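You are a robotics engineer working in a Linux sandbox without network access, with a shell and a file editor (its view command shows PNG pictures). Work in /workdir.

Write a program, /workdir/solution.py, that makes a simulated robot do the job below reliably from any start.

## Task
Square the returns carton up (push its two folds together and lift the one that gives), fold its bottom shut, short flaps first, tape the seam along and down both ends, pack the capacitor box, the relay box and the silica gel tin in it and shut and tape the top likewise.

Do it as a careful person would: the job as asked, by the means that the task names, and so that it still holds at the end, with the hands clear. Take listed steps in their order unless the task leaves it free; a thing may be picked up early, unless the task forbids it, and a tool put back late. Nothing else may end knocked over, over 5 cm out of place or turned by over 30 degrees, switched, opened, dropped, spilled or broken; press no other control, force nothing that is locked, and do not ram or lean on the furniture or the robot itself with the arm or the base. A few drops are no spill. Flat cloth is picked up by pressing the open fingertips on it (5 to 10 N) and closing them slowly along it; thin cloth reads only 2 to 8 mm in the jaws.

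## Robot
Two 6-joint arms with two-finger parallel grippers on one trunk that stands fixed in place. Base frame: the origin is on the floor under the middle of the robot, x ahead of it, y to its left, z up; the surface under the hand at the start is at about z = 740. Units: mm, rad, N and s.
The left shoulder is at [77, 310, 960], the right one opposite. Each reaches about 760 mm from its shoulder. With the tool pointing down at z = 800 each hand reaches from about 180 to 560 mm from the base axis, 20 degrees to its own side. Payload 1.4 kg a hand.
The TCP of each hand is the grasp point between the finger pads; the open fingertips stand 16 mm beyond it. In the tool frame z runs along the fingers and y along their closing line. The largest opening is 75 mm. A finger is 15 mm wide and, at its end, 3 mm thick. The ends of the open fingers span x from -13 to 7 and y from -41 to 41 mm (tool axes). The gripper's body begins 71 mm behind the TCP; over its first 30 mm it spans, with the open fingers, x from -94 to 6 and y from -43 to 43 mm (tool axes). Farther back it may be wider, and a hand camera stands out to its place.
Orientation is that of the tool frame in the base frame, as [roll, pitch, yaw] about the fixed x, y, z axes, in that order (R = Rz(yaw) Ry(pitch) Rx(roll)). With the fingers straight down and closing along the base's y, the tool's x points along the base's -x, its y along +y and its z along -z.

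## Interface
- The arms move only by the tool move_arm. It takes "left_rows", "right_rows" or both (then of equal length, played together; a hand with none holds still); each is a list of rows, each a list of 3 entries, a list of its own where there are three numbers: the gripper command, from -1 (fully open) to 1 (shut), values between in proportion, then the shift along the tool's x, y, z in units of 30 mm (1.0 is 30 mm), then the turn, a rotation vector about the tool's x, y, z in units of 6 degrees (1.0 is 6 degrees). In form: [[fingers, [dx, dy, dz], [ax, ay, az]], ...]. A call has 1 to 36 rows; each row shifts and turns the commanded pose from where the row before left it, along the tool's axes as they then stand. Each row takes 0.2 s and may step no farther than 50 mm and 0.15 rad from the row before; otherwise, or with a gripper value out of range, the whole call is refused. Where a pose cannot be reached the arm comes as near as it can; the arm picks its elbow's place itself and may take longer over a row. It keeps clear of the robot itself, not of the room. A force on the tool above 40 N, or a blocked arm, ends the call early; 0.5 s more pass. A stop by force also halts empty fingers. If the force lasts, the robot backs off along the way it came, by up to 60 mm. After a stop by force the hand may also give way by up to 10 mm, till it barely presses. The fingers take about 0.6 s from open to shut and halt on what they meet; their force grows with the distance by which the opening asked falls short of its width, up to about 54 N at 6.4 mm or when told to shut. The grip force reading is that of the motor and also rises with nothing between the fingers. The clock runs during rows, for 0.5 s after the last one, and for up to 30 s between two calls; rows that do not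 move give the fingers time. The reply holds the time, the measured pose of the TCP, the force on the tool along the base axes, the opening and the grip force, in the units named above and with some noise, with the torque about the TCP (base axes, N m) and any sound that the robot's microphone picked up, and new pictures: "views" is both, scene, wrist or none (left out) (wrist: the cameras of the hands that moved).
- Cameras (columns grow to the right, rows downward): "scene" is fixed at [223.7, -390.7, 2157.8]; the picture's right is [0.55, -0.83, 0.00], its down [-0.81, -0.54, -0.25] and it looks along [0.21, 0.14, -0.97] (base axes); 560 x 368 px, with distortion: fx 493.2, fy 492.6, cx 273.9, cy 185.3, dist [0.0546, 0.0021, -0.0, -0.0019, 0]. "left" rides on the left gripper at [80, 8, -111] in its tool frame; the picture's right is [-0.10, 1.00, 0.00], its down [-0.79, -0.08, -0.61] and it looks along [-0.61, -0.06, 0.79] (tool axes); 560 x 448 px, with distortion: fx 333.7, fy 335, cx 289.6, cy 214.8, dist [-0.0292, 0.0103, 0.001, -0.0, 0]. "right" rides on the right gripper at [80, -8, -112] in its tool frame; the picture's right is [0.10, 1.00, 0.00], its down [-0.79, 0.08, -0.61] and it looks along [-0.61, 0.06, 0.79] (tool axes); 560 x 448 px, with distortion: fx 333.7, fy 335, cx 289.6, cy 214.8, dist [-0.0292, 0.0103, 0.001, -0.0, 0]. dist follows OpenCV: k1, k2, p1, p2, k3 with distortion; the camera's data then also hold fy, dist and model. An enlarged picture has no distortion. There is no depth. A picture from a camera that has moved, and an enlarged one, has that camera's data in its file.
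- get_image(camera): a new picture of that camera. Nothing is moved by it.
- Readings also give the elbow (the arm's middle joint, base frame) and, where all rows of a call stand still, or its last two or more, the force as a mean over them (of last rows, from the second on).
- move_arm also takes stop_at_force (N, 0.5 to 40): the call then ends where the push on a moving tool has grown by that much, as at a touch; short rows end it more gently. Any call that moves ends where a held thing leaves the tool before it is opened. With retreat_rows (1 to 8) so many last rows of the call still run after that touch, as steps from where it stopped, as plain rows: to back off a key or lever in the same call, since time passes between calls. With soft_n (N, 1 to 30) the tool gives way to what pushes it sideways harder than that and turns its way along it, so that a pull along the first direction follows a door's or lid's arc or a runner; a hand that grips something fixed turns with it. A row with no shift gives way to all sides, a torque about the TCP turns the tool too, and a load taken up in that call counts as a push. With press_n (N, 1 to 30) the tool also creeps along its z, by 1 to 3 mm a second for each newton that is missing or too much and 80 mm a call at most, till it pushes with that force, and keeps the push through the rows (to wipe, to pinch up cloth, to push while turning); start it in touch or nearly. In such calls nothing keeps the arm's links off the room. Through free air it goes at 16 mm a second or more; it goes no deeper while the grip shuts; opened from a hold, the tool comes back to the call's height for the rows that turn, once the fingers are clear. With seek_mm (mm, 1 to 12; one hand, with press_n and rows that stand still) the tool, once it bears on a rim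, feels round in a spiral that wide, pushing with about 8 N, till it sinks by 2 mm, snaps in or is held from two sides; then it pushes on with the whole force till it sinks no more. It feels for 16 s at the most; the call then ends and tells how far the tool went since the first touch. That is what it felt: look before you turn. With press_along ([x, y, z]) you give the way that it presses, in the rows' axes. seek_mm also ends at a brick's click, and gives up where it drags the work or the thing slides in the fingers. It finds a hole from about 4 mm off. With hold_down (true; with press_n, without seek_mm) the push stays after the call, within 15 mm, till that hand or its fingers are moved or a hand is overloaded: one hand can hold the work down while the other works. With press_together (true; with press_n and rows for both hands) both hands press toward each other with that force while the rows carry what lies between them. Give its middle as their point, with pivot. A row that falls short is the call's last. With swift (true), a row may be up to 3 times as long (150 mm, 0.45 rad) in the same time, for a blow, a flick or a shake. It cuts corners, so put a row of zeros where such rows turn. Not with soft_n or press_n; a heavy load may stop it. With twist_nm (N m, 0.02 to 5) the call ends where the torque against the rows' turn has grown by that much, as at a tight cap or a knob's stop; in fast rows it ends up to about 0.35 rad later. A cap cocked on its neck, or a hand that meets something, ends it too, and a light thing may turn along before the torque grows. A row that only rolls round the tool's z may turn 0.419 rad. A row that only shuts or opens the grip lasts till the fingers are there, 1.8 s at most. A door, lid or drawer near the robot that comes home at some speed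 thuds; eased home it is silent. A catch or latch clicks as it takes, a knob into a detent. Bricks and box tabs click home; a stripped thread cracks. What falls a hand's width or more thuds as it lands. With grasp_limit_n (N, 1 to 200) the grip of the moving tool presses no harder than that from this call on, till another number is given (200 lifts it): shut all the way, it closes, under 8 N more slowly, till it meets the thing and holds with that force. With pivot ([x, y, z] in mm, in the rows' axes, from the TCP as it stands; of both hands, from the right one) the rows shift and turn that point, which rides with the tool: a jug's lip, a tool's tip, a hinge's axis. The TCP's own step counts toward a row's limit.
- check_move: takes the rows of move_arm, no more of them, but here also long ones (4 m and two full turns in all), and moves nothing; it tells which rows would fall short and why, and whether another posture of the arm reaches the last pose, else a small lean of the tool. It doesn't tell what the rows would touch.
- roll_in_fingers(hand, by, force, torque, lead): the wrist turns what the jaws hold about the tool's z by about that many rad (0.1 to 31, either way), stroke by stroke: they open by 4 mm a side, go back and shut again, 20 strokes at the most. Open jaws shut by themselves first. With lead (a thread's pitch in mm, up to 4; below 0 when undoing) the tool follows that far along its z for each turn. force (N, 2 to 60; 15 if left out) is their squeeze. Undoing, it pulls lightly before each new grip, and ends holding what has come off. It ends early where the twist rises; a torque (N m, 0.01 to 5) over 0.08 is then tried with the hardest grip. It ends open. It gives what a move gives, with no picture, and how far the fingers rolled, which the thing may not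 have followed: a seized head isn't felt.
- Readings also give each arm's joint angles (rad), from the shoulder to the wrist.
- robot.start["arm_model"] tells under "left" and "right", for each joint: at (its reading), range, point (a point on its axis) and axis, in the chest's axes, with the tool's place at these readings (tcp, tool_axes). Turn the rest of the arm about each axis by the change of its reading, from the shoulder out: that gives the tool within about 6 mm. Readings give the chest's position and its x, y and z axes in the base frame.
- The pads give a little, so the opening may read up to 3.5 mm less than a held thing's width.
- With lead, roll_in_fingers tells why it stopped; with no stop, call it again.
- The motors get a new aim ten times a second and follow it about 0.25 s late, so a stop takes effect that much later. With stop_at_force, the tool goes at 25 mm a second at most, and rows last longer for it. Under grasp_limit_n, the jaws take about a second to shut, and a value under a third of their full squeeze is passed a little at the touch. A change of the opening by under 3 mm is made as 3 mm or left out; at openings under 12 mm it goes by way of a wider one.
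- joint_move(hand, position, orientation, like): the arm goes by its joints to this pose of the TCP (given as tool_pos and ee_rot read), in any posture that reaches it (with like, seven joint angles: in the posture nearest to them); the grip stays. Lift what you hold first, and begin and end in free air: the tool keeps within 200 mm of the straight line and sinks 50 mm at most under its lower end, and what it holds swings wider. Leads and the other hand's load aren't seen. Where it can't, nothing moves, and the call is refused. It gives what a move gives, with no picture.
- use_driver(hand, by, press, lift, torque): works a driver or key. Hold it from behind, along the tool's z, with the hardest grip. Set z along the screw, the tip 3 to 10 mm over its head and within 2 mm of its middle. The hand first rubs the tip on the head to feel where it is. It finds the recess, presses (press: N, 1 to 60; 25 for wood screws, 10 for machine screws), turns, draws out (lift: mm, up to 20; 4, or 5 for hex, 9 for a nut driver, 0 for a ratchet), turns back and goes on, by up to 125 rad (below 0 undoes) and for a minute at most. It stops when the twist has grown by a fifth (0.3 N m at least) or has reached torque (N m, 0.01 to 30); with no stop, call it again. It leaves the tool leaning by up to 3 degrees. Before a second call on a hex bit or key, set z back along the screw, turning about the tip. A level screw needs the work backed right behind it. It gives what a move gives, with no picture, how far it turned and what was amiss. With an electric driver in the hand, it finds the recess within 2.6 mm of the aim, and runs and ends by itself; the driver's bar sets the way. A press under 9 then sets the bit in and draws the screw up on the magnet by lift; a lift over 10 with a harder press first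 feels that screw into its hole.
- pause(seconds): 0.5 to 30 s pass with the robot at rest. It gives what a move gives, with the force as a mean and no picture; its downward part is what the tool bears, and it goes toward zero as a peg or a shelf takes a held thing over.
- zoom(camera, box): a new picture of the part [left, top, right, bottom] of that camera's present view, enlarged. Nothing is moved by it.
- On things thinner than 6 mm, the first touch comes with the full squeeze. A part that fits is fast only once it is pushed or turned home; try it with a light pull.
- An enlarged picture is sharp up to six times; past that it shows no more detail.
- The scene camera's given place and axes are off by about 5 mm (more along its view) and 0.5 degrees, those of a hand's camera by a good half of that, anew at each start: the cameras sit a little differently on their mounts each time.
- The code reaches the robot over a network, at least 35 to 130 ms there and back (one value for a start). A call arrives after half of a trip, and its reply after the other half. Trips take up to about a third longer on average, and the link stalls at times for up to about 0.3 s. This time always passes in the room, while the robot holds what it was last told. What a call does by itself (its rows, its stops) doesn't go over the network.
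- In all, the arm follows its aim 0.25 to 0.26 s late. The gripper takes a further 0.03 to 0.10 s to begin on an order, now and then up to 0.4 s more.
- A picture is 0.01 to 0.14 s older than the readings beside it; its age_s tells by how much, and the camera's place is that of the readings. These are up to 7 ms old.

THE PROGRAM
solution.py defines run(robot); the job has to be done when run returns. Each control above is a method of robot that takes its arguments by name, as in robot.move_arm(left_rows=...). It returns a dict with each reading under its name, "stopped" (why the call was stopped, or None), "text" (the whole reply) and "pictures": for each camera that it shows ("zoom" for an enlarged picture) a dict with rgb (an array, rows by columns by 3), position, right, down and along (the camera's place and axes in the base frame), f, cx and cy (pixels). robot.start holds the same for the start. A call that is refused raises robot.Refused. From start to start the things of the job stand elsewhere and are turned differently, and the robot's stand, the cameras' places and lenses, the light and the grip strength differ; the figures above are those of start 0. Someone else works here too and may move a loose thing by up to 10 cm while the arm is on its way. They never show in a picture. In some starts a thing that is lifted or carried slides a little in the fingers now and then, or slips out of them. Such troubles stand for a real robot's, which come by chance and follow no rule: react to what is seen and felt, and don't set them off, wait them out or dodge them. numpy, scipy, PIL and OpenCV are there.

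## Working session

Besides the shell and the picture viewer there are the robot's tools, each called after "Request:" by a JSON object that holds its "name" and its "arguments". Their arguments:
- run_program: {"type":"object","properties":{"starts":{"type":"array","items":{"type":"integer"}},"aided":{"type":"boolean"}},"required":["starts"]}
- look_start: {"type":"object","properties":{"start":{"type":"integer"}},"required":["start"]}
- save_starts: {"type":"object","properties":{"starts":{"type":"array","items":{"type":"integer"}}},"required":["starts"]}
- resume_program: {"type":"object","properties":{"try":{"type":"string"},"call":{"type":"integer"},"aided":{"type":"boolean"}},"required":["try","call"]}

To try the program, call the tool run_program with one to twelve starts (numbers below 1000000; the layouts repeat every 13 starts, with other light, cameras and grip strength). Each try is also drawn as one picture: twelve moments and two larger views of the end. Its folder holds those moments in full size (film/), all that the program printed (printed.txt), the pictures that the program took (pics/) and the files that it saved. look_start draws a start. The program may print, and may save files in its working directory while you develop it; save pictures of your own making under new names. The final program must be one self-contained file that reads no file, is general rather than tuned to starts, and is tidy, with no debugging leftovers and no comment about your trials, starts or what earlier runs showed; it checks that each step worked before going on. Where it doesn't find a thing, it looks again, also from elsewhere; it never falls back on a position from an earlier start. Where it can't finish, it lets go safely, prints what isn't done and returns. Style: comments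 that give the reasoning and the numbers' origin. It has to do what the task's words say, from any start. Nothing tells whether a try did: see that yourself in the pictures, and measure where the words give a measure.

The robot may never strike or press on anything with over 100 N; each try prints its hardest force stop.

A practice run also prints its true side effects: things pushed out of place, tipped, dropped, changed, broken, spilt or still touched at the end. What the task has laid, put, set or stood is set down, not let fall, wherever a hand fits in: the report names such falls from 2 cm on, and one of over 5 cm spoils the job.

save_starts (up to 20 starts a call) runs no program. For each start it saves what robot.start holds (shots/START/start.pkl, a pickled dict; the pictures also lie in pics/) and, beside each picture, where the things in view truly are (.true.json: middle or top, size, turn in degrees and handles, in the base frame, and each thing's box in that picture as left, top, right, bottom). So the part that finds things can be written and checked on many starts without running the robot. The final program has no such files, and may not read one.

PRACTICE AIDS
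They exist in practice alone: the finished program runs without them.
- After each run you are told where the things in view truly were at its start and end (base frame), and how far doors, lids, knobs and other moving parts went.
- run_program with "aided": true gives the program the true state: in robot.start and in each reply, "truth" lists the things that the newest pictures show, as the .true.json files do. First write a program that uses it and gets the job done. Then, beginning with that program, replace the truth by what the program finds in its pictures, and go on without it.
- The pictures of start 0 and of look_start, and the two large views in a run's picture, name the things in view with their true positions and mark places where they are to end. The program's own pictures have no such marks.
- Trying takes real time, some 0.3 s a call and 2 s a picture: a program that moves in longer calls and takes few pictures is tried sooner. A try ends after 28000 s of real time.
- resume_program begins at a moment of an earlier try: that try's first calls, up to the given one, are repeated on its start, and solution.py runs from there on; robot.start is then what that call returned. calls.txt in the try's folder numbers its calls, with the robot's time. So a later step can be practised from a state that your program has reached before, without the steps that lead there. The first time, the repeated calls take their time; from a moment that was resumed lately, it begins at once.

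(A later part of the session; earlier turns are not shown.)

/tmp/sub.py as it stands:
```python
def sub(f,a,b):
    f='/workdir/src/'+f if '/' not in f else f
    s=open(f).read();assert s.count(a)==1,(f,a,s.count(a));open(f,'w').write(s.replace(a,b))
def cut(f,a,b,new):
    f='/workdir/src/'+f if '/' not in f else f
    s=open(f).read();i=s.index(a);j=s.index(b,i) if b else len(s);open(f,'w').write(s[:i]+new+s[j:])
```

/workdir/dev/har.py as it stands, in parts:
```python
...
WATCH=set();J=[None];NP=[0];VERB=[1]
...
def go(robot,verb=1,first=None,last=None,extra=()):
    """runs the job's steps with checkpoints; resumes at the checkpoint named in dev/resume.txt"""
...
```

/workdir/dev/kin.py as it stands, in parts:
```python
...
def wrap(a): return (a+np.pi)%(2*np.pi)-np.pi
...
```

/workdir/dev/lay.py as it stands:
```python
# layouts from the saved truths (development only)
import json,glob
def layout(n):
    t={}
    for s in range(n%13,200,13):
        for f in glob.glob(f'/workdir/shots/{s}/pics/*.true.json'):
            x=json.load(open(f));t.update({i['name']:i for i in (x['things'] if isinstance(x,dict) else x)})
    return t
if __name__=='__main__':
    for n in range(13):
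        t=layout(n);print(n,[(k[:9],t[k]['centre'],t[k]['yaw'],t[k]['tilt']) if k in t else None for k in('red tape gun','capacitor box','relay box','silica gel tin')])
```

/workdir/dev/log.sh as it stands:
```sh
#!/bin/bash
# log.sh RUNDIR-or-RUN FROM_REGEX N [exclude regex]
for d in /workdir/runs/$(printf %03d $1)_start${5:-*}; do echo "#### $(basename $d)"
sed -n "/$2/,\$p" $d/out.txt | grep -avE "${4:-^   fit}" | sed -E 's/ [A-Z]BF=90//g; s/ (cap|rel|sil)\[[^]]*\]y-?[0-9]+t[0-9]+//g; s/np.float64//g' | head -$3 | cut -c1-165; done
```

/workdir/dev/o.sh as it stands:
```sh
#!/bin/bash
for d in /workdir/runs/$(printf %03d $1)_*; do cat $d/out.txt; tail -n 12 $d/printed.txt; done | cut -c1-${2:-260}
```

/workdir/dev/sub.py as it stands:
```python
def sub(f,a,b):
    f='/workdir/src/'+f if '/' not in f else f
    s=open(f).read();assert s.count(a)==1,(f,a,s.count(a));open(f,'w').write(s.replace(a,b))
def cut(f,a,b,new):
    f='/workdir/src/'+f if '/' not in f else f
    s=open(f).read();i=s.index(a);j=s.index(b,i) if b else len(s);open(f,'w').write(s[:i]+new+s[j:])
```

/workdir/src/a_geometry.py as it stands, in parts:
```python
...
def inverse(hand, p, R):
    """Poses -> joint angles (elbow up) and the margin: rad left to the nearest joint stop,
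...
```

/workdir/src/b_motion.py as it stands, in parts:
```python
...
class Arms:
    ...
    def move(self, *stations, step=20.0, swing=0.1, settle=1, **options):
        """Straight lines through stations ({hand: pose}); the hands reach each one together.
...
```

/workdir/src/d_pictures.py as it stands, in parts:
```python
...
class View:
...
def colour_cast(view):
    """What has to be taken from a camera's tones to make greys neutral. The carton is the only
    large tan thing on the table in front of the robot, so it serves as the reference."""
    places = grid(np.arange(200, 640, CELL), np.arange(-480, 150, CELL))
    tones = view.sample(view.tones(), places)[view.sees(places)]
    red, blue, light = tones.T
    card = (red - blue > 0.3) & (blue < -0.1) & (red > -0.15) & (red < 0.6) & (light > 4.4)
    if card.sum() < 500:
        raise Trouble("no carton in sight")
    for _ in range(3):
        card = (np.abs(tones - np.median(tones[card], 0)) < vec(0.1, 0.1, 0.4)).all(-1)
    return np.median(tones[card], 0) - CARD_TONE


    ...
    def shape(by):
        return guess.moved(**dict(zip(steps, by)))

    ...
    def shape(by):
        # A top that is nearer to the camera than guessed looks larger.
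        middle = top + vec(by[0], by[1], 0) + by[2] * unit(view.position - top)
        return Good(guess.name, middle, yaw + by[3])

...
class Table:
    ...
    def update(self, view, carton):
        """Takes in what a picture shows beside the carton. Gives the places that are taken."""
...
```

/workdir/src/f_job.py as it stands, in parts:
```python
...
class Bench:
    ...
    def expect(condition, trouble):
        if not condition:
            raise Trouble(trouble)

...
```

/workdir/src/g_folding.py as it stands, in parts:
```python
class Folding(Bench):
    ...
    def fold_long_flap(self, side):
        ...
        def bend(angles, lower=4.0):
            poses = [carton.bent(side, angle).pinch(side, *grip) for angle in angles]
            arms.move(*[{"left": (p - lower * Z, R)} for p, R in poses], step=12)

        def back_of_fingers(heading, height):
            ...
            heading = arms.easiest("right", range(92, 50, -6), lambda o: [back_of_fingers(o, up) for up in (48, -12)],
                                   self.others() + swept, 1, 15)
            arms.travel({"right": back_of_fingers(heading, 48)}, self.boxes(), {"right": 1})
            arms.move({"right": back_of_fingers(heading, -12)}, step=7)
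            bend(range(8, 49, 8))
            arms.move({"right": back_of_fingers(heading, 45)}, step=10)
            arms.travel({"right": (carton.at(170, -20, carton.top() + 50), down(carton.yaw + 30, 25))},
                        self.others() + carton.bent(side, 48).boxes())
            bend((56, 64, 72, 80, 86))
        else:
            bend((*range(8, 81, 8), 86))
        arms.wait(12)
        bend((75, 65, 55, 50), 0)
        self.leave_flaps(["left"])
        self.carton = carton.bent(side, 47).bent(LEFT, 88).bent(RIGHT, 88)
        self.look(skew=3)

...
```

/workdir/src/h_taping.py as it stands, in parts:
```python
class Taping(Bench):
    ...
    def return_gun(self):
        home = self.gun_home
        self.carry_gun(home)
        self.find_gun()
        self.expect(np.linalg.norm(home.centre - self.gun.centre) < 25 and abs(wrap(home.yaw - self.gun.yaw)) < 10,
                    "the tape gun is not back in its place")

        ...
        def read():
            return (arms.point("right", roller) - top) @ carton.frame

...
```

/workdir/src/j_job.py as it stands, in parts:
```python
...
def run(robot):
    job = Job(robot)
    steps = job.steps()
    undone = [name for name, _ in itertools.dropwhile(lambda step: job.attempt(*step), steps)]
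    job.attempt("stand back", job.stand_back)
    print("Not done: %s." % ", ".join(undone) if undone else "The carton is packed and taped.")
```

```bash
cd /workdir; dev/log.sh 67 '== 13' 130 '^   fit|^   T|travel|slide|put_gun|take_gun|carry_gun|leave_fl'
```

```text
#### 067_start6
== 13 fold the top's far flap call=400 t=1007 real=78 cpu=2
  take_flaps:102 t=1015 | l [524 -63 904] e=[-2  3 -2] F=[-2  1  1] w=56.2
  take_flaps:103 t=1018 | l [523 -64 904] e=[-2  2 -3] F=[-3  2 -1] w=2.7
  fold_long_flap:249 t=1024 | r [ 428 -118  830] e=[-1  1  3] F=[-1  0  5]
  bend:236 t=1027 | l [479 -76 884] e=[-2  2  2] F=[3 0 2] w=2.7
  fold_long_flap:251 t=1029 | r [ 428 -118  883] e=[-1  1 -2] F=[ 1  0 -1]
WARN reach left -0.05 [-41.4  58.3 123.5 -90.6 -18.2  86.5]
   | left hand out of reach, approached as far as the arm can: row 10 (row 10: joint 4 at its end (1 is at the shoulder); short by 5.0 mm and 0.052 rad)
  bend:236 STOP t=1037 | l [464 -81 852] e=[0 0 0] F=[-1  1  0] w=2.7
  bend:236 t=1052 | l [481 -81 883] e=[ 2 -2 -1] F=[-1  0 -1] w=2.7
  look t=1059 C(467,-180,y16,p90,s93)
== 14 fold the top's near flap call=422 t=1059 real=179 cpu=3
  take_flaps:102 t=1065 | l [ 360 -126  901] e=[ 0 -1 -5] F=[0 1 1] w=56.6
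  take_flaps:103 t=1068 | l [ 360 -127  902] e=[ 0 -2 -4] F=[ 2 -3  0] w=2.7
  bend:236 t=1073 | l [ 422 -109  851] e=[ 2 -1  7] F=[-3  4  8] w=2.7
  bend:236 t=1088 | l [ 410 -113  881] e=[ 3 -1 -3] F=[ 1 -1  0] w=2.7
  look t=1094 C(479,-176,y18,p90,s92)
== 15 tape the top call=438 t=1094 real=246 cpu=7
  shove C(455,-185,y39,p90,s92) -> C(455,-185,y39,p90,s92) [(array([-124.,    0.,   68.]), array([ 0.8,  0. , -0.6])), (array([124.,   0.,  68.]), array([-0.6,  0.4,
WARN reach right -0.02 [-18.   79.9  29.4  89.1  41.2  79.8]
WARN reach right -0.0 [-21.3  75.2  32.8  87.6  39.2  74.2]
  look t=1121 C(458,-176,y38,p90,s92)
  tape:65 t=1131 | l [ 444 -158  843] e=[ 33 -40  40] F=[ 0  1 19]
       [172 -64  -8] short [ 3.  1. -1.] F [0. 1. 1.] trim [0. 0. 0.] err [0. 0. 0.] 16
       [146 -64  -8] short [0. 8. 1.] F [3. 2. 0.] trim [ 3. -6. -1.] err [ 0. -7.  0.] 16
   | heard: rip
       [136 -64  -8] short [-4. -0. -6.] F [ 4. -1. -0.] trim [ 3. -6. -1.] err [ 0. -7.  0.] 17
       [136 -62  -8] short [-2.  0. -4.] F [ 2. -2.  1.] trim [ 3. -7. -4.] err [ 3. -7.  0.] 17
   | heard: rip
       [136 -50  -8] short [-0. -0. -1.] F [ 3. -0. -2.] trim [ 3. -7. -6.] err [ 4. -7.  0.] 1
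   | heard: snap, rip
       [136 -38  -8] short [-0. -0. -1.] F [ 4. -0. -2.] trim [ 3. -7. -7.] err [ 4. -7.  0.] 2
   | heard: rip
       [136 -26  -8] short [ 0. -0.  0.] F [ 3.  1. -1.] trim [ 3. -7. -7.] err [ 4. -7.  0.] 3
       [136 -14  -8] short [ 0.  0. -0.] F [ 5.  2. -1.] trim [ 3. -7. -7.] err [ 4. -7.  0.] 3
   | heard: rip
       [136  -3  -8] short [-0.  0.  0.] F [4. 0. 0.] trim [ 3. -7. -7.] err [ 4. -7.  0.] 4
       [110  22   0] short [17.  8. -0.] F [1. 1. 2.] trim [ 3. -7. -1.] err [ 4. -7.  0.] 4
   | heard: rip
       [110  12   2] short [14.  0. -8.] F [2. 1. 8.] trim [ 3. -7. -1.] err [ 4. -7.  0.] 5
       [110  12   2] short [10.  6. -2.] F [-1.  0.  4.] trim [10. -6. -1.] err [ 4. -7.  6.] 5
       [90 12  8] short [-3. -3. -3.] F [2. 2. 7.] trim [15. -2. -1.] err [ 4. -7.  7.] 5
   | heard: rip
       [68 12  8] short [-7. -0. -2.] F [2. 1. 6.] trim [14. -4. -1.] err [ 4. -7.  9.] 6
   | heard: rip
       [46 12  8] short [-3.  1. -1.] F [3. 1. 5.] trim [10. -5. -1.] err [ 4. -7. 11.] 7
   | heard: rip
       [25 12  8] short [-2. -0. -1.] F [2. 1. 6.] trim [ 9. -4. -1.] err [ 4. -7. 11.] 8
       [25 12  8] short [-9.  1. -1.] F [1. 2. 5.] trim [ 8. -4. -1.] err [ 4. -7. 12.] 8
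   | heard: rip
  roll_tape:138 t=1177 | l [ 412 -117  864] e=[ 2 -1 -6] F=[ 0  0 -1]
  roll_tape:139 t=1180 | l [ 412 -116  865] e=[ 2 -1 -5] F=[0 1 0]
  roll_tape:140 t=1185 | l [464 -70 842] e=[ -1 -17  29] F=[-3  9 26]
   | heard: rip
       [ 0. 12. 12.] short [ 5. -2. -1.] F [2. 1. 6.] trim [ 3. -3. -1.] err [ 5. -7. 12.] 10
   | heard: rip
       [-25.  12.  21.] short [ 4. -4. -2.] F [1. 1. 5.] trim [ 6. -5. -1.] err [ 5. -7. 13.] 11
   | heard: rip
       [-50.  12.  30.] short [4. 1. 0.] F [1. 1. 6.] trim [ 8. -8. -1.] err [ 5. -7. 14.] 12
   | heard: rip
       [-72.  12.  38.] short [ 2. -0.  3.] F [1. 0. 6.] trim [10. -8. -1.] err [ 5. -7. 14.] 13
       [-94.  12.  46.] short [1. 0. 4.] F [ 1. -1.  5.] trim [11. -8. -1.] err [ 5. -7. 12.] 13
   | heard: rip
       [-112.   12.   52.] short [-3.  2.  4.] F [ 1. -1.  5.] trim [12. -7. -1.] err [ 5. -7.  9.] 14
   | heard: rip
       [-126   12   52] short [-3.  1.  3.] F [ 1. -0.  6.] trim [10. -6. -1.] err [ 5. -7.  6.] 15
       [-135   12   52] short [-3.  0.  3.] F [ 1. -1.  5.] trim [10. -6. -1.] err [ 5. -7.  6.] 15
   | heard: rip
       [-144   12   52] short [-2.  1.  3.] F [ 2. -0.  5.] trim [10. -6. -1.] err [ 5. -7.  6.] 16
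       [-153   12   52] short [-2.  0.  3.] F [ 2. -1.  6.] trim [10. -6. -1.] err [ 5. -7.  6.] 16
       [-162   12   52] short [17. -2. 20.] F [ 1. -1.  1.] trim [10. -6. -1.] err [ 5. -7.  6.] 16
       [-142   -8   52] short [6. 2. 6.] F [-2.  1.  1.] trim [ 3. -6. -1.] err [-17.  -7.   6.] 16
   | heard: rip
       [-136   -8   52] short [-1.  7.  2.] F [-4.  1.  1.] trim [ 3. -6. -1.] err [-17.  -7.   6.] 17
       [-136  -10   52] short [-1.  1.  0.] F [-4. -1.  0.] trim [ 3. -0. -0.] err [-16.  -7.   6.] 17
       [-136  -22   52] short [ 0. -1. -1.] F [-3. -0.  2.] trim [ 3.  1. -0.] err [-15.  -7.   6.] 17
   | heard: rip
       [-136  -34   52] short [ 0. -1. -1.] F [-4.  0.  2.] trim [ 3. -0. -1.] err [-16.  -7.   6.] 18
   | heard: rip
       [-136  -46   52] short [ 0. -1.  0.] F [-4.  1.  3.] trim [ 3. -1. -1.] err [-16.  -7.   6.] 19
   | heard: snap, rip
       [-136  -58   52] short [0. 1. 1.] F [-4. -1.  2.] trim [ 3. -2. -1.] err [-16.  -7.   6.] 20
       [-136  -66   52] short [0. 0. 0.] F [-5. -1.  2.] trim [ 3. -1. -1.] err [-16.  -7.   6.] 20
   | heard: snap
       [-205   50   22] short [-4.  7. -1.] F [ 0.  1. -1.] trim [ 3. -6. -1.] err [-16.  -7.   6.] 20
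  roll_tape:154 t=1224 | l [467 -78 902] e=[ 2 -1 -4] F=[-2  1 -1]
WARN hits right -3 ball 40 row 6 of 7
WARN hits right -3 ball 40 row 0 of 1
  look t=1240 C(456,-174,y39,p90,s92)
      tape 0.39 [1.2 1.2 1.2 1.2 1.2 1.2 1.2 1.2 1.2 1.2 1.2 1.2 1.2 1.2 1.2 1.2 1.2 1.2 1.2 1.2 1.2 1.2]
      tape 0.77 [ 0.4  0.5  1.5  1.5  1.5  1.5  1.6  1.6  1.6  1.6  1.6  1.6  0.  -0.1]
      tape 0.84 [0.2 0.6 0.9 1.6 1.5 1.5 1.5 1.6 1.7 1.8 1.7 1.7 0.8 0.7]
      taped 1.0 [102, 94]
== 16 put the tape gun back call=515 t=1252 real=568 cpu=11
WARN hits right -3 ball 40 row 6 of 7
WARN hits right -3 ball 40 row 0 of 1
Trying to put the tape gun back: the tape gun is not back in its place.
  back_off:29 t=1275 | l [308  27 866] e=[0 0 0] F=[0 0 0]
  back_off:29 t=1276 | r [ 457 -441  938] e=[0 0 0] F=[-1  0  1]
  look t=1276 C(457,-175,y39,p90,s92)
WARN hits right -3 ball 40 row 6 of 7
WARN hits right -3 ball 40 row 0 of 1
  back_off:29 t=1299 | l [308  27 866] e=[0 0 0] F=[-1 -1 -1]
  back_off:29 t=1300 | r [ 457 -439  940] e=[0 0 0] F=[-2  0 -1]
DONE
END t=1300
```

View /workdir/runs/067_start6/film.png

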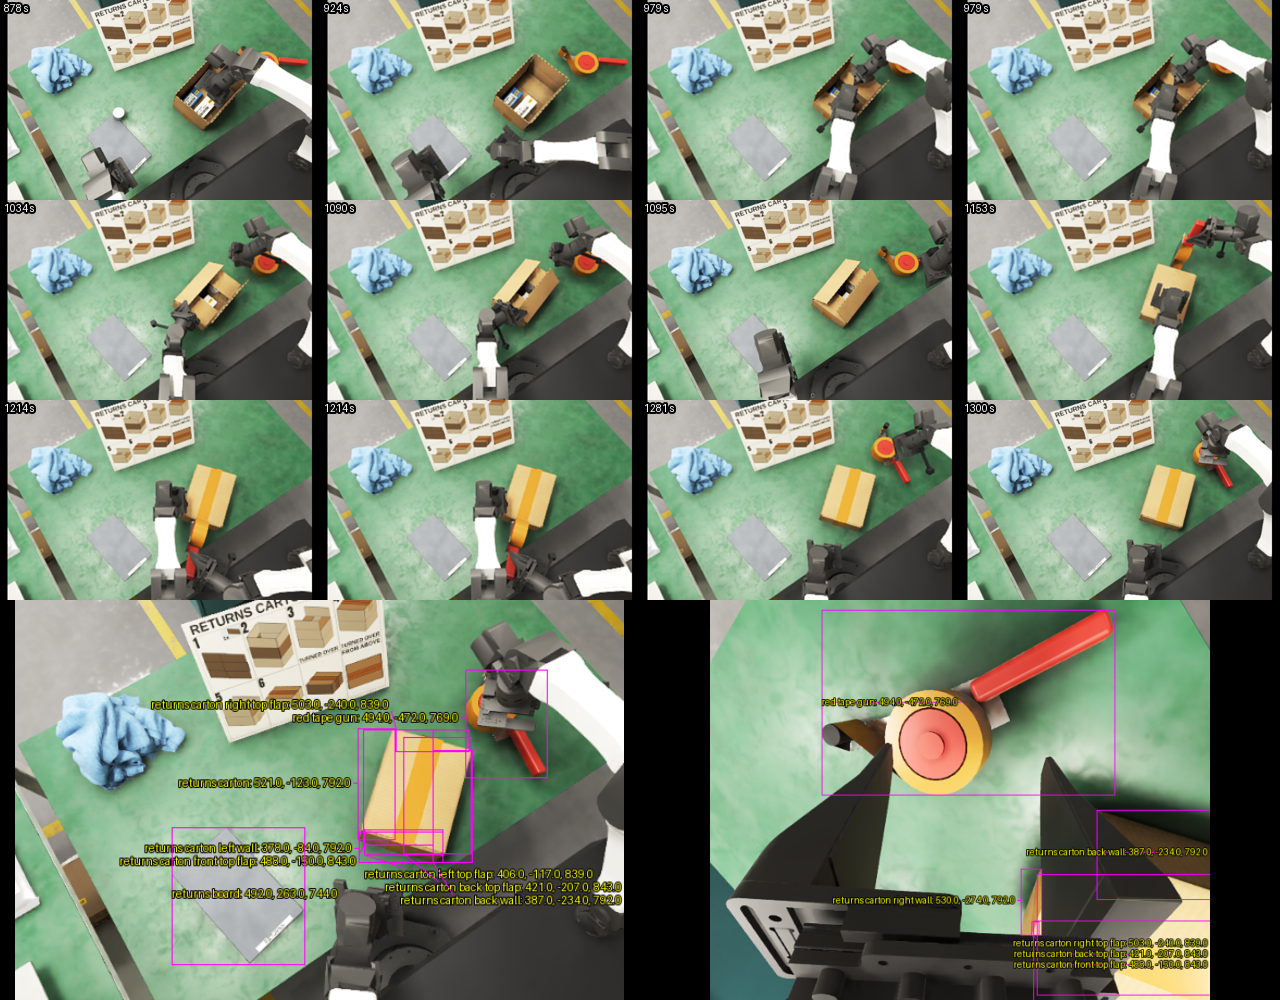

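```bash
cd /workdir; ls runs/067_start6/*tip.jpg; grep -an "fit.*G(" runs/067_start6/out.txt | tail -6; python3 - <<'E'
import cv2,numpy as np,glob
f=sorted(glob.glob('runs/067_start6/*tip.jpg'))[-3:]
ims=[cv2.imread(x) for x in f]
ims=[cv2.copyMakeBorder(i,0,448-i.shape[0],0,0,0) for i in ims]
cv2.imwrite('/tmp/a.png',np.hstack(ims))
E
```

```text
runs/067_start6/v073_tip.jpg
runs/067_start6/v075_tip.jpg
runs/067_start6/v076_tip.jpg
71:   fit v071_fit G(427,-555,y50) 0.031
152:   fit v077_fit G(429,-566,y50) 0.066
162:   fit v078_fit G(531,-490,y-12) 0.083
169:   fit v080_fit G(530,-491,y-13) 0.060
170:   fit v081_fit G(528,-492,y-12) 0.071
180:   fit v082_fit G(507,-483,y-12) 0.056
```

View /tmp/a.png

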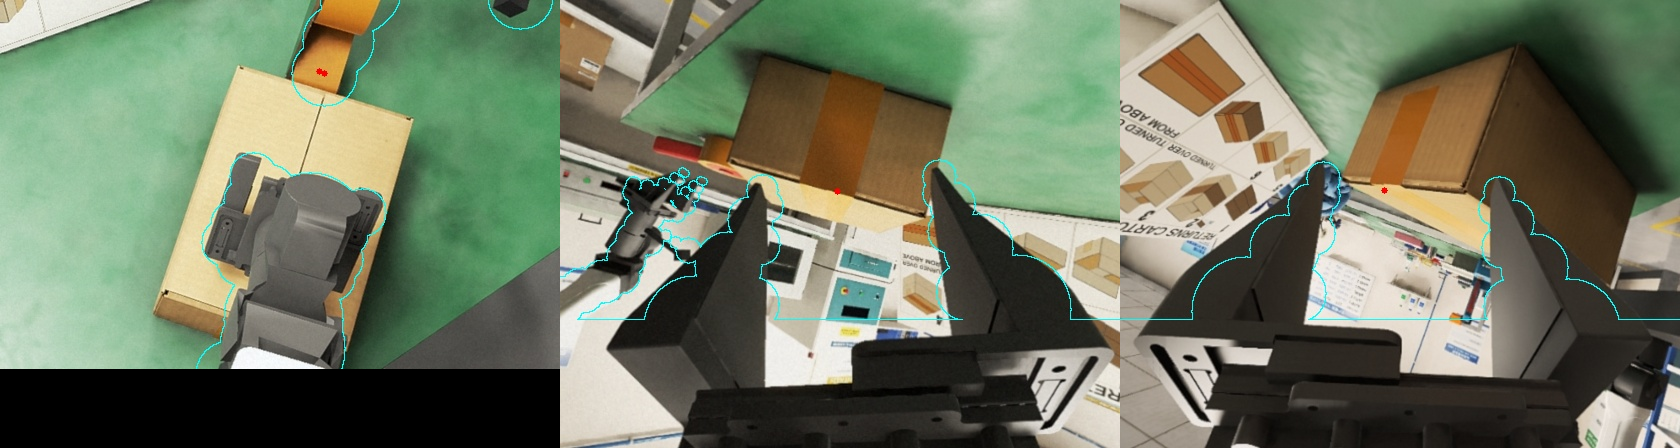

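```bash
cd /workdir; export OMP_NUM_THREADS=1; python3 - <<'E'
import sys;sys.path.insert(0,'dev')
from sub import *
sub('g_folding.py','''            arms.move(*[{"left": (p - lower * Z, R)} for p, R in poses], step=12)
''','''            # The last few degrees may be more than the wrist can do.
            arms.move(*[{"left": (p - lower * Z, R)} for i, (p, R) in enumerate(poses)
                        if i < 2 or inverse("left", p - lower * Z, R)[1] > 0.005], step=12)
''')
sub('g_folding.py','bend((56, 64, 72, 80, 86))','bend((56, 64, *range(71, 87, 3)))')
sub('h_taping.py','''        self.expect(np.linalg.norm(home.centre - self.gun.centre) < 25 and abs(wrap(home.yaw - self.gun.yaw)) < 10,''',
'''        print("      home", home.centre, home.yaw, self.gun.centre, self.gun.yaw)
        self.expect(np.linalg.norm(home.centre - self.gun.centre) < 32 and abs(wrap(home.yaw - self.gun.yaw)) < 15,''')
E
cat > solution.py <<'E'
import sys; sys.path.insert(0,'/workdir/dev')
from har import *
def run(robot):
    WATCH.update(['lift_fold','stand_up','twist','fold_short_flaps','bend','tape','tip_over','put_good','take_good','put_gun'])
    go(robot)
E
cat > dev/sum.py <<'E'
# sum.py RUN: one short block per start
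import sys,glob,re
for d in sorted(glob.glob(f'/workdir/runs/{int(sys.argv[1]):03d}_start*'),key=lambda d:int(d.split('start')[1])):
    n=int(d.split('start')[1])
    try:L=open(d+'/out.txt',errors='replace').read().split('\n')
    except OSError:L=open(d+'/printed.txt',errors='replace').read().split('\n')
    step='';o=[]
    for l in L:
        if l.startswith('== '):step=l.split()[1];last=l
        if l.startswith('Trying'):o.append(step+':'+l.split(': ',1)[1][:60])
        if l.startswith(('FAILED','GAVE','DONE','END','Not done','The carton')):o.append(l[:90])
        if 'taped' in l[:12]:o.append(l.strip().replace('np.float64','')[:30])
    m=[]
    for x in o:
        if m and m[-1][0]==x:m[-1][1]+=1
        else:m.append([x,1])
    print(f'{n} L{n%13}:',' | '.join(x+(f' x{k}' if k>1 else '') for x,k in m))
E
nproc; free -g | head -2; df -h /workdir | tail -1; du -sh runs; python3 -c "
import sys;sys.path.insert(0,'dev')
import har"
```

```text
1
               total        used        free      shared  buff/cache   available
Mem:               3           0           3           0           0           3
/dev/vda        252G  2.8G   79G   4% /
1.1G	runs
```

Request:
{"name": "run_program", "arguments": {"starts": [39,40,41,42,43,44,45,46,47,48,49,50], "aided": true}}

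```text
start 39: the program ran to its end; ended at 19 s after 14 calls; force stops 0; side effects: none; picture: runs/068_start39/film.png
truly, at the start (base frame, mm): returns carton middle [520.0, -148.0, 742.0], turned -115.0 degrees; capacitor box middle [608.0, 157.0, 769.0], turned 88.0 degrees; returns carton inside top [480.0, -129.0, 828.0], turned -115.0 degrees; relay box middle [476.0, 171.0, 766.0], turned -70.0 degrees; silica gel tin middle [333.0, 102.0, 767.0], turned -41.0 degrees; returns carton back bottom flap middle [364.0, -262.0, 752.0], turned to 0.0 degrees (shut 90.0, open 0.0); returns carton front bottom flap middle [435.0, -108.0, 742.0], turned to 0.0 degrees (shut 90.0, open 0.0); returns carton left bottom flap middle [453.0, -78.0, 749.0], turned to 0.0 degrees (shut 90.0, open 0.0); returns carton back wall middle [449.0, -302.0, 752.0], turned to 178.0 degrees (shut 90.0, open 0.0); returns carton left wall middle [535.0, -116.0, 749.0], turned to 2.0 degrees (shut 90.0, open 0.0); returns carton back top flap middle [534.0, -341.0, 752.0], turned to 0.0 degrees (shut 90.0, open 0.0); returns carton front top flap middle [605.0, -187.0, 742.0], turned to 0.0 degrees (shut 90.0, open 0.0); returns carton left top flap middle [617.0, -154.0, 749.0], turned to 0.0 degrees (shut 90.0, open 0.0); returns board middle [474.0, 170.0, 744.0], turned -70.0 degrees
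truly, at the end (base frame, mm): returns carton middle [520.0, -148.0, 742.0], turned -115.0 degrees; capacitor box middle [608.0, 157.0, 769.0], turned 88.0 degrees; returns carton inside top [480.0, -129.0, 828.0], turned -115.0 degrees; relay box middle [476.0, 171.0, 766.0], turned -70.0 degrees; silica gel tin middle [333.0, 102.0, 767.0], turned -41.0 degrees; returns carton back wall middle [449.0, -302.0, 752.0], turned to 178.0 degrees (shut 90.0, open 0.0); returns carton back bottom flap middle [364.0, -262.0, 752.0], turned to 0.0 degrees (shut 90.0, open 0.0); returns carton back top flap middle [534.0, -341.0, 752.0], turned to 0.0 degrees (shut 90.0, open 0.0); returns carton front bottom flap middle [435.0, -108.0, 742.0], turned to 0.0 degrees (shut 90.0, open 0.0); returns carton left wall middle [535.0, -116.0, 749.0], turned to 2.0 degrees (shut 90.0, open 0.0); returns carton left bottom flap middle [453.0, -78.0, 749.0], turned to 0.0 degrees (shut 90.0, open 0.0); returns carton front top flap middle [605.0, -187.0, 742.0], turned to 0.0 degrees (shut 90.0, open 0.0); returns carton left top flap middle [617.0, -154.0, 749.0], turned to 0.0 degrees (shut 90.0, open 0.0); returns board middle [474.0, 170.0, 744.0], turned -70.0 degrees; red tape gun middle [473.0, -597.0, 769.0], turned -4.0 degrees; leaflet middle [890.0, -256.0, 873.0], turned -77.0 degrees
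truly, parts that move: returns carton back bottom flap turns from 90 (shut) to 0 (open) degrees: 0 at the start, 0 to 0 on the way, 0 at the end; returns carton front bottom flap turns from 90 (shut) to 0 (open) degrees: 0 at the start, 0 to 0 on the way, 0 at the end; returns carton left bottom flap turns from 90 (shut) to 0 (open) degrees: 0 at the start, 0 to 0 on the way, 0 at the end; returns carton back wall turns from 90 (shut) to 0 (open) degrees: 178 at the start, 178 to 178 on the way, 178 at the end; returns carton left wall turns from 90 (shut) to 0 (open) degrees: 2 at the start, 2 to 2 on the way, 2 at the end; returns carton back top flap turns from 90 (shut) to 0 (open) degrees: 0 at the start, 0 to 0 on the way, 0 at the end; returns carton front top flap turns from 90 (shut) to 0 (open) degrees: 0 at the start, 0 to 0 on the way, 0 at the end; returns carton left top flap turns from 90 (shut) to 0 (open) degrees: 0 at the start, 0 to 0 on the way, 0 at the end

start 40: the program ran to its end; ended at 18 s after 14 calls; force stops 0; side effects: none; picture: runs/068_start40/film.png
truly, at the start (base frame, mm): returns carton middle [414.0, -127.0, 742.0], turned -115.0 degrees; capacitor box middle [470.0, 149.0, 769.0], turned 34.0 degrees; returns carton inside top [374.0, -108.0, 828.0], turned -115.0 degrees; relay box middle [350.0, 190.0, 766.0], turned -103.0 degrees; silica gel tin middle [309.0, 97.0, 768.0], turned 163.0 degrees; returns carton back wall middle [341.0, -281.0, 752.0], turned to 178.0 degrees (shut 90.0, open 0.0); returns board middle [348.0, 191.0, 744.0], turned -103.0 degrees; returns carton back bottom flap middle [257.0, -240.0, 752.0], turned to 0.0 degrees (shut 90.0, open 0.0); returns carton front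 bottom flap middle [330.0, -87.0, 742.0], turned to 0.0 degrees (shut 90.0, open 0.0); returns carton left wall middle [429.0, -95.0, 749.0], turned to 2.0 degrees (shut 90.0, open 0.0); returns carton left bottom flap middle [348.0, -57.0, 749.0], turned to 0.0 degrees (shut 90.0, open 0.0); returns carton back top flap middle [426.0, -321.0, 752.0], turned to 0.0 degrees (shut 90.0, open 0.0); returns carton front top flap middle [499.0, -168.0, 742.0], turned to 0.0 degrees (shut 90.0, open 0.0); returns carton left top flap middle [511.0, -134.0, 749.0], turned to 0.0 degrees (shut 90.0, open 0.0); red tape gun middle [379.0, -546.0, 769.0], turned -14.0 degrees
truly, at the end (base frame, mm): returns carton middle [414.0, -127.0, 742.0], turned -115.0 degrees; capacitor box middle [470.0, 149.0, 769.0], turned 34.0 degrees; returns carton inside top [374.0, -108.0, 828.0], turned -115.0 degrees; relay box middle [350.0, 190.0, 766.0], turned -103.0 degrees; silica gel tin middle [309.0, 97.0, 768.0], turned 163.0 degrees; returns carton back top flap middle [426.0, -321.0, 752.0], turned to 0.0 degrees (shut 90.0, open 0.0); returns carton back wall middle [341.0, -281.0, 752.0], turned to 178.0 degrees (shut 90.0, open 0.0); returns carton front top flap middle [499.0, -168.0, 742.0], turned to 0.0 degrees (shut 90.0, open 0.0); returns carton left top flap middle [511.0, -134.0, 749.0], turned to 0.0 degrees (shut 90.0, open 0.0); returns carton left wall middle [429.0, -95.0, 749.0], turned to 2.0 degrees (shut 90.0, open 0.0); returns carton back bottom flap middle [257.0, -240.0, 752.0], turned to 0.0 degrees (shut 90.0, open 0.0); returns carton front bottom flap middle [330.0, -87.0, 742.0], turned to 0.0 degrees (shut 90.0, open 0.0); returns carton left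 bottom flap middle [348.0, -57.0, 749.0], turned to 0.0 degrees (shut 90.0, open 0.0); red tape gun middle [379.0, -546.0, 769.0], turned -14.0 degrees; returns board middle [348.0, 191.0, 744.0], turned -103.0 degrees; leaflet middle [800.0, -163.0, 873.0], turned -94.0 degrees
truly, parts that move: returns carton back wall turns from 90 (shut) to 0 (open) degrees: 178 at the start, 178 to 178 on the way, 178 at the end; returns carton back bottom flap turns from 90 (shut) to 0 (open) degrees: 0 at the start, 0 to 0 on the way, 0 at the end; returns carton front bottom flap turns from 90 (shut) to 0 (open) degrees: 0 at the start, 0 to 0 on the way, 0 at the end; returns carton left wall turns from 90 (shut) to 0 (open) degrees: 2 at the start, 2 to 2 on the way, 2 at the end; returns carton left bottom flap turns from 90 (shut) to 0 (open) degrees: 0 at the start, 0 to 0 on the way, 0 at the end; returns carton back top flap turns from 90 (shut) to 0 (open) degrees: 0 at the start, 0 to 0 on the way, 0 at the end; returns carton front top flap turns from 90 (shut) to 0 (open) degrees: 0 at the start, 0 to 0 on the way, 0 at the end; returns carton left top flap turns from 90 (shut) to 0 (open) degrees: 0 at the start, 0 to 0 on the way, 0 at the end

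start 41: the program ran to its end; ended at 19 s after 16 calls; force stops 0; side effects: none; picture: runs/068_start41/film.png
truly, at the start (base frame, mm): returns carton middle [487.0, -145.0, 742.0], turned -102.0 degrees; capacitor box middle [422.0, 82.0, 767.0], turned -87.0 degrees; returns carton inside top [443.0, -137.0, 828.0], turned -102.0 degrees; relay box middle [549.0, 168.0, 766.0], turned -68.0 degrees; silica gel tin middle [411.0, 208.0, 770.0], turned -26.0 degrees; returns carton front bottom flap middle [395.0, -127.0, 742.0], turned to 0.0 degrees (shut 90.0, open 0.0); returns carton left bottom flap middle [406.0, -93.0, 749.0], turned to 0.0 degrees (shut 90.0, open 0.0); returns carton back bottom flap middle [361.0, -293.0, 752.0], turned to 0.0 degrees (shut 90.0, open 0.0); returns carton left wall middle [494.0, -111.0, 749.0], turned to 2.0 degrees (shut 90.0, open 0.0); returns carton back wall middle [453.0, -312.0, 752.0], turned to 178.0 degrees (shut 90.0, open 0.0); returns carton left top flap middle [582.0, -129.0, 749.0], turned to 0.0 degrees (shut 90.0, open 0.0); returns carton front top flap middle [579.0, -164.0, 742.0], turned to 0.0 degrees (shut 90.0, open 0.0); returns carton back top flap middle [545.0, -331.0, 752.0], turned to 0.0 degrees (shut 90.0, open 0.0); returns board middle [547.0, 168.0, 744.0], turned -68.0 degrees
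truly, at the end (base frame, mm): returns carton middle [487.0, -145.0, 742.0], turned -102.0 degrees; capacitor box middle [422.0, 82.0, 767.0], turned -87.0 degrees; returns carton inside top [443.0, -137.0, 828.0], turned -102.0 degrees; relay box middle [549.0, 168.0, 766.0], turned -68.0 degrees; silica gel tin middle [411.0, 208.0, 770.0], turned -26.0 degrees; returns carton back wall middle [453.0, -312.0, 752.0], turned to 178.0 degrees (shut 90.0, open 0.0); returns carton back bottom flap middle [361.0, -293.0, 752.0], turned to 0.0 degrees (shut 90.0, open 0.0); returns carton front bottom flap middle [395.0, -127.0, 742.0], turned to 0.0 degrees (shut 90.0, open 0.0); returns carton left wall middle [494.0, -111.0, 749.0], turned to 2.0 degrees (shut 90.0, open 0.0); returns carton back top flap middle [545.0, -331.0, 752.0], turned to 0.0 degrees (shut 90.0, open 0.0); returns carton front top flap middle [579.0, -164.0, 742.0], turned to 0.0 degrees (shut 90.0, open 0.0); returns carton left bottom flap middle [406.0, -93.0, 749.0], turned to 0.0 degrees (shut 90.0, open 0.0); returns carton left top flap middle [582.0, -129.0, 749.0], turned to 0.0 degrees (shut 90.0, open 0.0); returns board middle [547.0, 168.0, 744.0], turned -68.0 degrees; red tape gun middle [518.0, -605.0, 769.0], turned 21.0 degrees
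truly, parts that move: returns carton front bottom flap turns from 90 (shut) to 0 (open) degrees: 0 at the start, 0 to 0 on the way, 0 at the end; returns carton left bottom flap turns from 90 (shut) to 0 (open) degrees: 0 at the start, 0 to 0 on the way, 0 at the end; returns carton back bottom flap turns from 90 (shut) to 0 (open) degrees: 0 at the start, 0 to 0 on the way, 0 at the end; returns carton left wall turns from 90 (shut) to 0 (open) degrees: 2 at the start, 2 to 2 on the way, 2 at the end; returns carton back wall turns from 90 (shut) to 0 (open) degrees: 178 at the start, 178 to 178 on the way, 178 at the end; returns carton left top flap turns from 90 (shut) to 0 (open) degrees: 0 at the start, 0 to 0 on the way, 0 at the end; returns carton front top flap turns from 90 (shut) to 0 (open) degrees: 0 at the start, 0 to 0 on the way, 0 at the end; returns carton back top flap turns from 90 (shut) to 0 (open) degrees: 0 at the start, 0 to 0 on the way, 0 at the end

start 42: the program ran to its end; ended at 19 s after 14 calls; force stops 0; side effects: none; picture: runs/068_start42/film.png
truly, at the start (base frame, mm): returns carton middle [476.0, -154.0, 742.0], turned -54.0 degrees; capacitor box middle [585.0, 170.0, 769.0], turned 16.0 degrees; returns carton inside top [440.0, -180.0, 828.0], turned -54.0 degrees; relay box middle [505.0, 101.0, 766.0], turned -76.0 degrees; silica gel tin middle [374.0, 95.0, 771.0], turned 38.0 degrees; returns carton left bottom flap middle [383.0, -178.0, 749.0], turned to 0.0 degrees (shut 90.0, open 0.0); returns carton front bottom flap middle [400.0, -209.0, 742.0], turned to 0.0 degrees (shut 90.0, open 0.0); returns carton left wall middle [456.0, -126.0, 749.0], turned to 2.0 degrees (shut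 90.0, open 0.0); returns carton back bottom flap middle [500.0, -347.0, 752.0], turned to 0.0 degrees (shut 90.0, open 0.0); returns carton left top flap middle [529.0, -73.0, 749.0], turned to 0.0 degrees (shut 90.0, open 0.0); returns carton back wall middle [576.0, -292.0, 752.0], turned to 178.0 degrees (shut 90.0, open 0.0); returns carton front top flap middle [552.0, -99.0, 742.0], turned to 0.0 degrees (shut 90.0, open 0.0); returns carton back top flap middle [652.0, -237.0, 752.0], turned to 0.0 degrees (shut 90.0, open 0.0); returns board middle [503.0, 101.0, 744.0], turned -76.0 degrees
truly, at the end (base frame, mm): returns carton middle [476.0, -154.0, 742.0], turned -54.0 degrees; capacitor box middle [585.0, 170.0, 769.0], turned 16.0 degrees; returns carton inside top [440.0, -180.0, 828.0], turned -54.0 degrees; relay box middle [505.0, 101.0, 766.0], turned -76.0 degrees; silica gel tin middle [374.0, 95.0, 771.0], turned 38.0 degrees; returns carton front bottom flap middle [400.0, -209.0, 742.0], turned to 0.0 degrees (shut 90.0, open 0.0); returns carton left bottom flap middle [383.0, -178.0, 749.0], turned to 0.0 degrees (shut 90.0, open 0.0); returns carton back bottom flap middle [500.0, -347.0, 752.0], turned to 0.0 degrees (shut 90.0, open 0.0); returns carton left wall middle [456.0, -126.0, 749.0], turned to 2.0 degrees (shut 90.0, open 0.0); returns carton back wall middle [576.0, -292.0, 752.0], turned to 178.0 degrees (shut 90.0, open 0.0); returns carton front top flap middle [552.0, -99.0, 742.0], turned to 0.0 degrees (shut 90.0, open 0.0); returns carton left top flap middle [529.0, -73.0, 749.0], turned to 0.0 degrees (shut 90.0, open 0.0); returns carton back top flap middle [652.0, -237.0, 752.0], turned to 0.0 degrees (shut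 90.0, open 0.0); returns board middle [503.0, 101.0, 744.0], turned -76.0 degrees; red tape gun middle [492.0, -661.0, 769.0], turned -10.0 degrees; leaflet middle [878.0, -282.0, 873.0], turned -93.0 degrees
truly, parts that move: returns carton left bottom flap turns from 90 (shut) to 0 (open) degrees: 0 at the start, 0 to 0 on the way, 0 at the end; returns carton front bottom flap turns from 90 (shut) to 0 (open) degrees: 0 at the start, 0 to 0 on the way, 0 at the end; returns carton left wall turns from 90 (shut) to 0 (open) degrees: 2 at the start, 2 to 2 on the way, 2 at the end; returns carton back bottom flap turns from 90 (shut) to 0 (open) degrees: 0 at the start, 0 to 0 on the way, 0 at the end; returns carton left top flap turns from 90 (shut) to 0 (open) degrees: 0 at the start, 0 to 0 on the way, 0 at the end; returns carton back wall turns from 90 (shut) to 0 (open) degrees: 178 at the start, 178 to 178 on the way, 178 at the end; returns carton front top flap turns from 90 (shut) to 0 (open) degrees: 0 at the start, 0 to 0 on the way, 0 at the end; returns carton back top flap turns from 90 (shut) to 0 (open) degrees: 0 at the start, 0 to 0 on the way, 0 at the end

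start 43: the program ran to its end; ended at 20 s after 14 calls; force stops 0; side effects: none; picture: runs/068_start43/film.png
truly, at the start (base frame, mm): capacitor box middle [499.0, -38.0, 769.0], turned -115.0 degrees; returns carton inside top [385.0, -268.0, 828.0], turned -98.0 degrees; relay box middle [448.0, 64.0, 766.0], turned -110.0 degrees; silica gel tin middle [293.0, 137.0, 763.0], turned 147.0 degrees; returns carton front bottom flap middle [336.0, -261.0, 742.0], turned to 0.0 degrees (shut 90.0, open 0.0); returns carton back bottom flap middle [312.0, -429.0, 752.0], turned to 0.0 degrees (shut 90.0, open 0.0); returns carton left bottom flap middle [345.0, -227.0, 749.0], turned to 0.0 degrees (shut 90.0, open 0.0); returns carton back wall middle [405.0, -442.0, 752.0], turned to 178.0 degrees (shut 90.0, open 0.0); returns carton left wall middle [434.0, -239.0, 749.0], turned to 2.0 degrees (shut 90.0, open 0.0); returns carton front top flap middle [522.0, -288.0, 742.0], turned to 0.0 degrees (shut 90.0, open 0.0); returns carton left top flap middle [523.0, -252.0, 749.0], turned to 0.0 degrees (shut 90.0, open 0.0); returns carton back top flap middle [498.0, -456.0, 752.0], turned to 0.0 degrees (shut 90.0, open 0.0); returns board middle [446.0, 65.0, 744.0], turned -110.0 degrees
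truly, at the end (base frame, mm): returns carton middle [429.0, -274.0, 742.0], turned -98.0 degrees; capacitor box middle [499.0, -38.0, 769.0], turned -115.0 degrees; returns carton inside top [385.0, -268.0, 828.0], turned -98.0 degrees; relay box middle [448.0, 64.0, 766.0], turned -110.0 degrees; silica gel tin middle [293.0, 137.0, 763.0], turned 147.0 degrees; returns carton left wall middle [434.0, -239.0, 749.0], turned to 2.0 degrees (shut 90.0, open 0.0); returns carton front top flap middle [522.0, -288.0, 742.0], turned to 0.0 degrees (shut 90.0, open 0.0); returns carton left top flap middle [523.0, -252.0, 749.0], turned to 0.0 degrees (shut 90.0, open 0.0); returns carton back wall middle [405.0, -442.0, 752.0], turned to 178.0 degrees (shut 90.0, open 0.0); returns carton front bottom flap middle [336.0, -261.0, 742.0], turned to 0.0 degrees (shut 90.0, open 0.0); returns carton back top flap middle [498.0, -456.0, 752.0], turned to 0.0 degrees (shut 90.0, open 0.0); returns carton left bottom flap middle [345.0, -227.0, 749.0], turned to 0.0 degrees (shut 90.0, open 0.0); returns carton back bottom flap middle [312.0, -429.0, 752.0], turned to 0.0 degrees (shut 90.0, open 0.0); returns board middle [446.0, 65.0, 744.0], turned -110.0 degrees; red tape gun middle [442.0, -699.0, 769.0], turned 9.0 degrees; leaflet middle [822.0, -344.0, 873.0], turned -73.0 degrees
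truly, parts that move: returns carton front bottom flap turns from 90 (shut) to 0 (open) degrees: 0 at the start, 0 to 0 on the way, 0 at the end; returns carton back bottom flap turns from 90 (shut) to 0 (open) degrees: 0 at the start, 0 to 0 on the way, 0 at the end; returns carton left bottom flap turns from 90 (shut) to 0 (open) degrees: 0 at the start, 0 to 0 on the way, 0 at the end; returns carton back wall turns from 90 (shut) to 0 (open) degrees: 178 at the start, 178 to 178 on the way, 178 at the end; returns carton left wall turns from 90 (shut) to 0 (open) degrees: 2 at the start, 2 to 2 on the way, 2 at the end; returns carton front top flap turns from 90 (shut) to 0 (open) degrees: 0 at the start, 0 to 0 on the way, 0 at the end; returns carton left top flap turns from 90 (shut) to 0 (open) degrees: 0 at the start, 0 to 0 on the way, 0 at the end; returns carton back top flap turns from 90 (shut) to 0 (open) degrees: 0 at the start, 0 to 0 on the way, 0 at the end

start 44: the program ran to its end; ended at 20 s after 14 calls; force stops 0; side effects: none; picture: runs/068_start44/film.png
truly, at the start (base frame, mm): returns carton middle [468.0, -130.0, 742.0], turned -85.0 degrees; capacitor box middle [630.0, 83.0, 769.0], turned -83.0 degrees; returns carton inside top [424.0, -133.0, 828.0], turned -85.0 degrees; relay box middle [538.0, 147.0, 766.0], turned -92.0 degrees; silica gel tin middle [425.0, 216.0, 771.0], turned 142.0 degrees; returns carton left bottom flap middle [376.0, -102.0, 749.0], turned to 0.0 degrees (shut 90.0, open 0.0); returns carton front bottom flap middle [375.0, -137.0, 742.0], turned to 0.0 degrees (shut 90.0, open 0.0); returns carton left wall middle [466.0, -95.0, 749.0], turned to 2.0 degrees (shut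 90.0, open 0.0); returns carton back bottom flap middle [389.0, -306.0, 752.0], turned to 0.0 degrees (shut 90.0, open 0.0); returns carton back wall middle [482.0, -299.0, 752.0], turned to 178.0 degrees (shut 90.0, open 0.0); returns carton left top flap middle [555.0, -87.0, 749.0], turned to 0.0 degrees (shut 90.0, open 0.0); returns carton front top flap middle [562.0, -122.0, 742.0], turned to 0.0 degrees (shut 90.0, open 0.0); returns carton back top flap middle [576.0, -291.0, 752.0], turned to 0.0 degrees (shut 90.0, open 0.0); returns board middle [536.0, 147.0, 744.0], turned -92.0 degrees
truly, at the end (base frame, mm): returns carton middle [468.0, -130.0, 742.0], turned -85.0 degrees; capacitor box middle [630.0, 83.0, 769.0], turned -83.0 degrees; relay box middle [538.0, 147.0, 766.0], turned -92.0 degrees; silica gel tin middle [425.0, 216.0, 771.0], turned 142.0 degrees; returns carton back wall middle [482.0, -299.0, 752.0], turned to 178.0 degrees (shut 90.0, open 0.0); returns carton back bottom flap middle [389.0, -306.0, 752.0], turned to 0.0 degrees (shut 90.0, open 0.0); returns carton front bottom flap middle [375.0, -137.0, 742.0], turned to 0.0 degrees (shut 90.0, open 0.0); returns carton back top flap middle [576.0, -291.0, 752.0], turned to 0.0 degrees (shut 90.0, open 0.0); returns carton left wall middle [466.0, -95.0, 749.0], turned to 2.0 degrees (shut 90.0, open 0.0); returns carton left bottom flap middle [376.0, -102.0, 749.0], turned to 0.0 degrees (shut 90.0, open 0.0); returns carton front top flap middle [562.0, -122.0, 742.0], turned to 0.0 degrees (shut 90.0, open 0.0); returns carton left top flap middle [555.0, -87.0, 749.0], turned to 0.0 degrees (shut 90.0, open 0.0); returns board middle [536.0, 147.0, 744.0], turned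 -92.0 degrees; red tape gun middle [549.0, -589.0, 769.0], turned 5.0 degrees; leaflet middle [901.0, -217.0, 873.0], turned -90.0 degrees
truly, parts that move: returns carton left bottom flap turns from 90 (shut) to 0 (open) degrees: 0 at the start, 0 to 0 on the way, 0 at the end; returns carton front bottom flap turns from 90 (shut) to 0 (open) degrees: 0 at the start, 0 to 0 on the way, 0 at the end; returns carton left wall turns from 90 (shut) to 0 (open) degrees: 2 at the start, 2 to 2 on the way, 2 at the end; returns carton back bottom flap turns from 90 (shut) to 0 (open) degrees: 0 at the start, 0 to 0 on the way, 0 at the end; returns carton back wall turns from 90 (shut) to 0 (open) degrees: 178 at the start, 178 to 178 on the way, 178 at the end; returns carton left top flap turns from 90 (shut) to 0 (open) degrees: 0 at the start, 0 to 0 on the way, 0 at the end; returns carton front top flap turns from 90 (shut) to 0 (open) degrees: 0 at the start, 0 to 0 on the way, 0 at the end; returns carton back top flap turns from 90 (shut) to 0 (open) degrees: 0 at the start, 0 to 0 on the way, 0 at the end

start 45: the program ran to its end; ended at 19 s after 14 calls; force stops 0; side effects: none; picture: runs/068_start45/film.png
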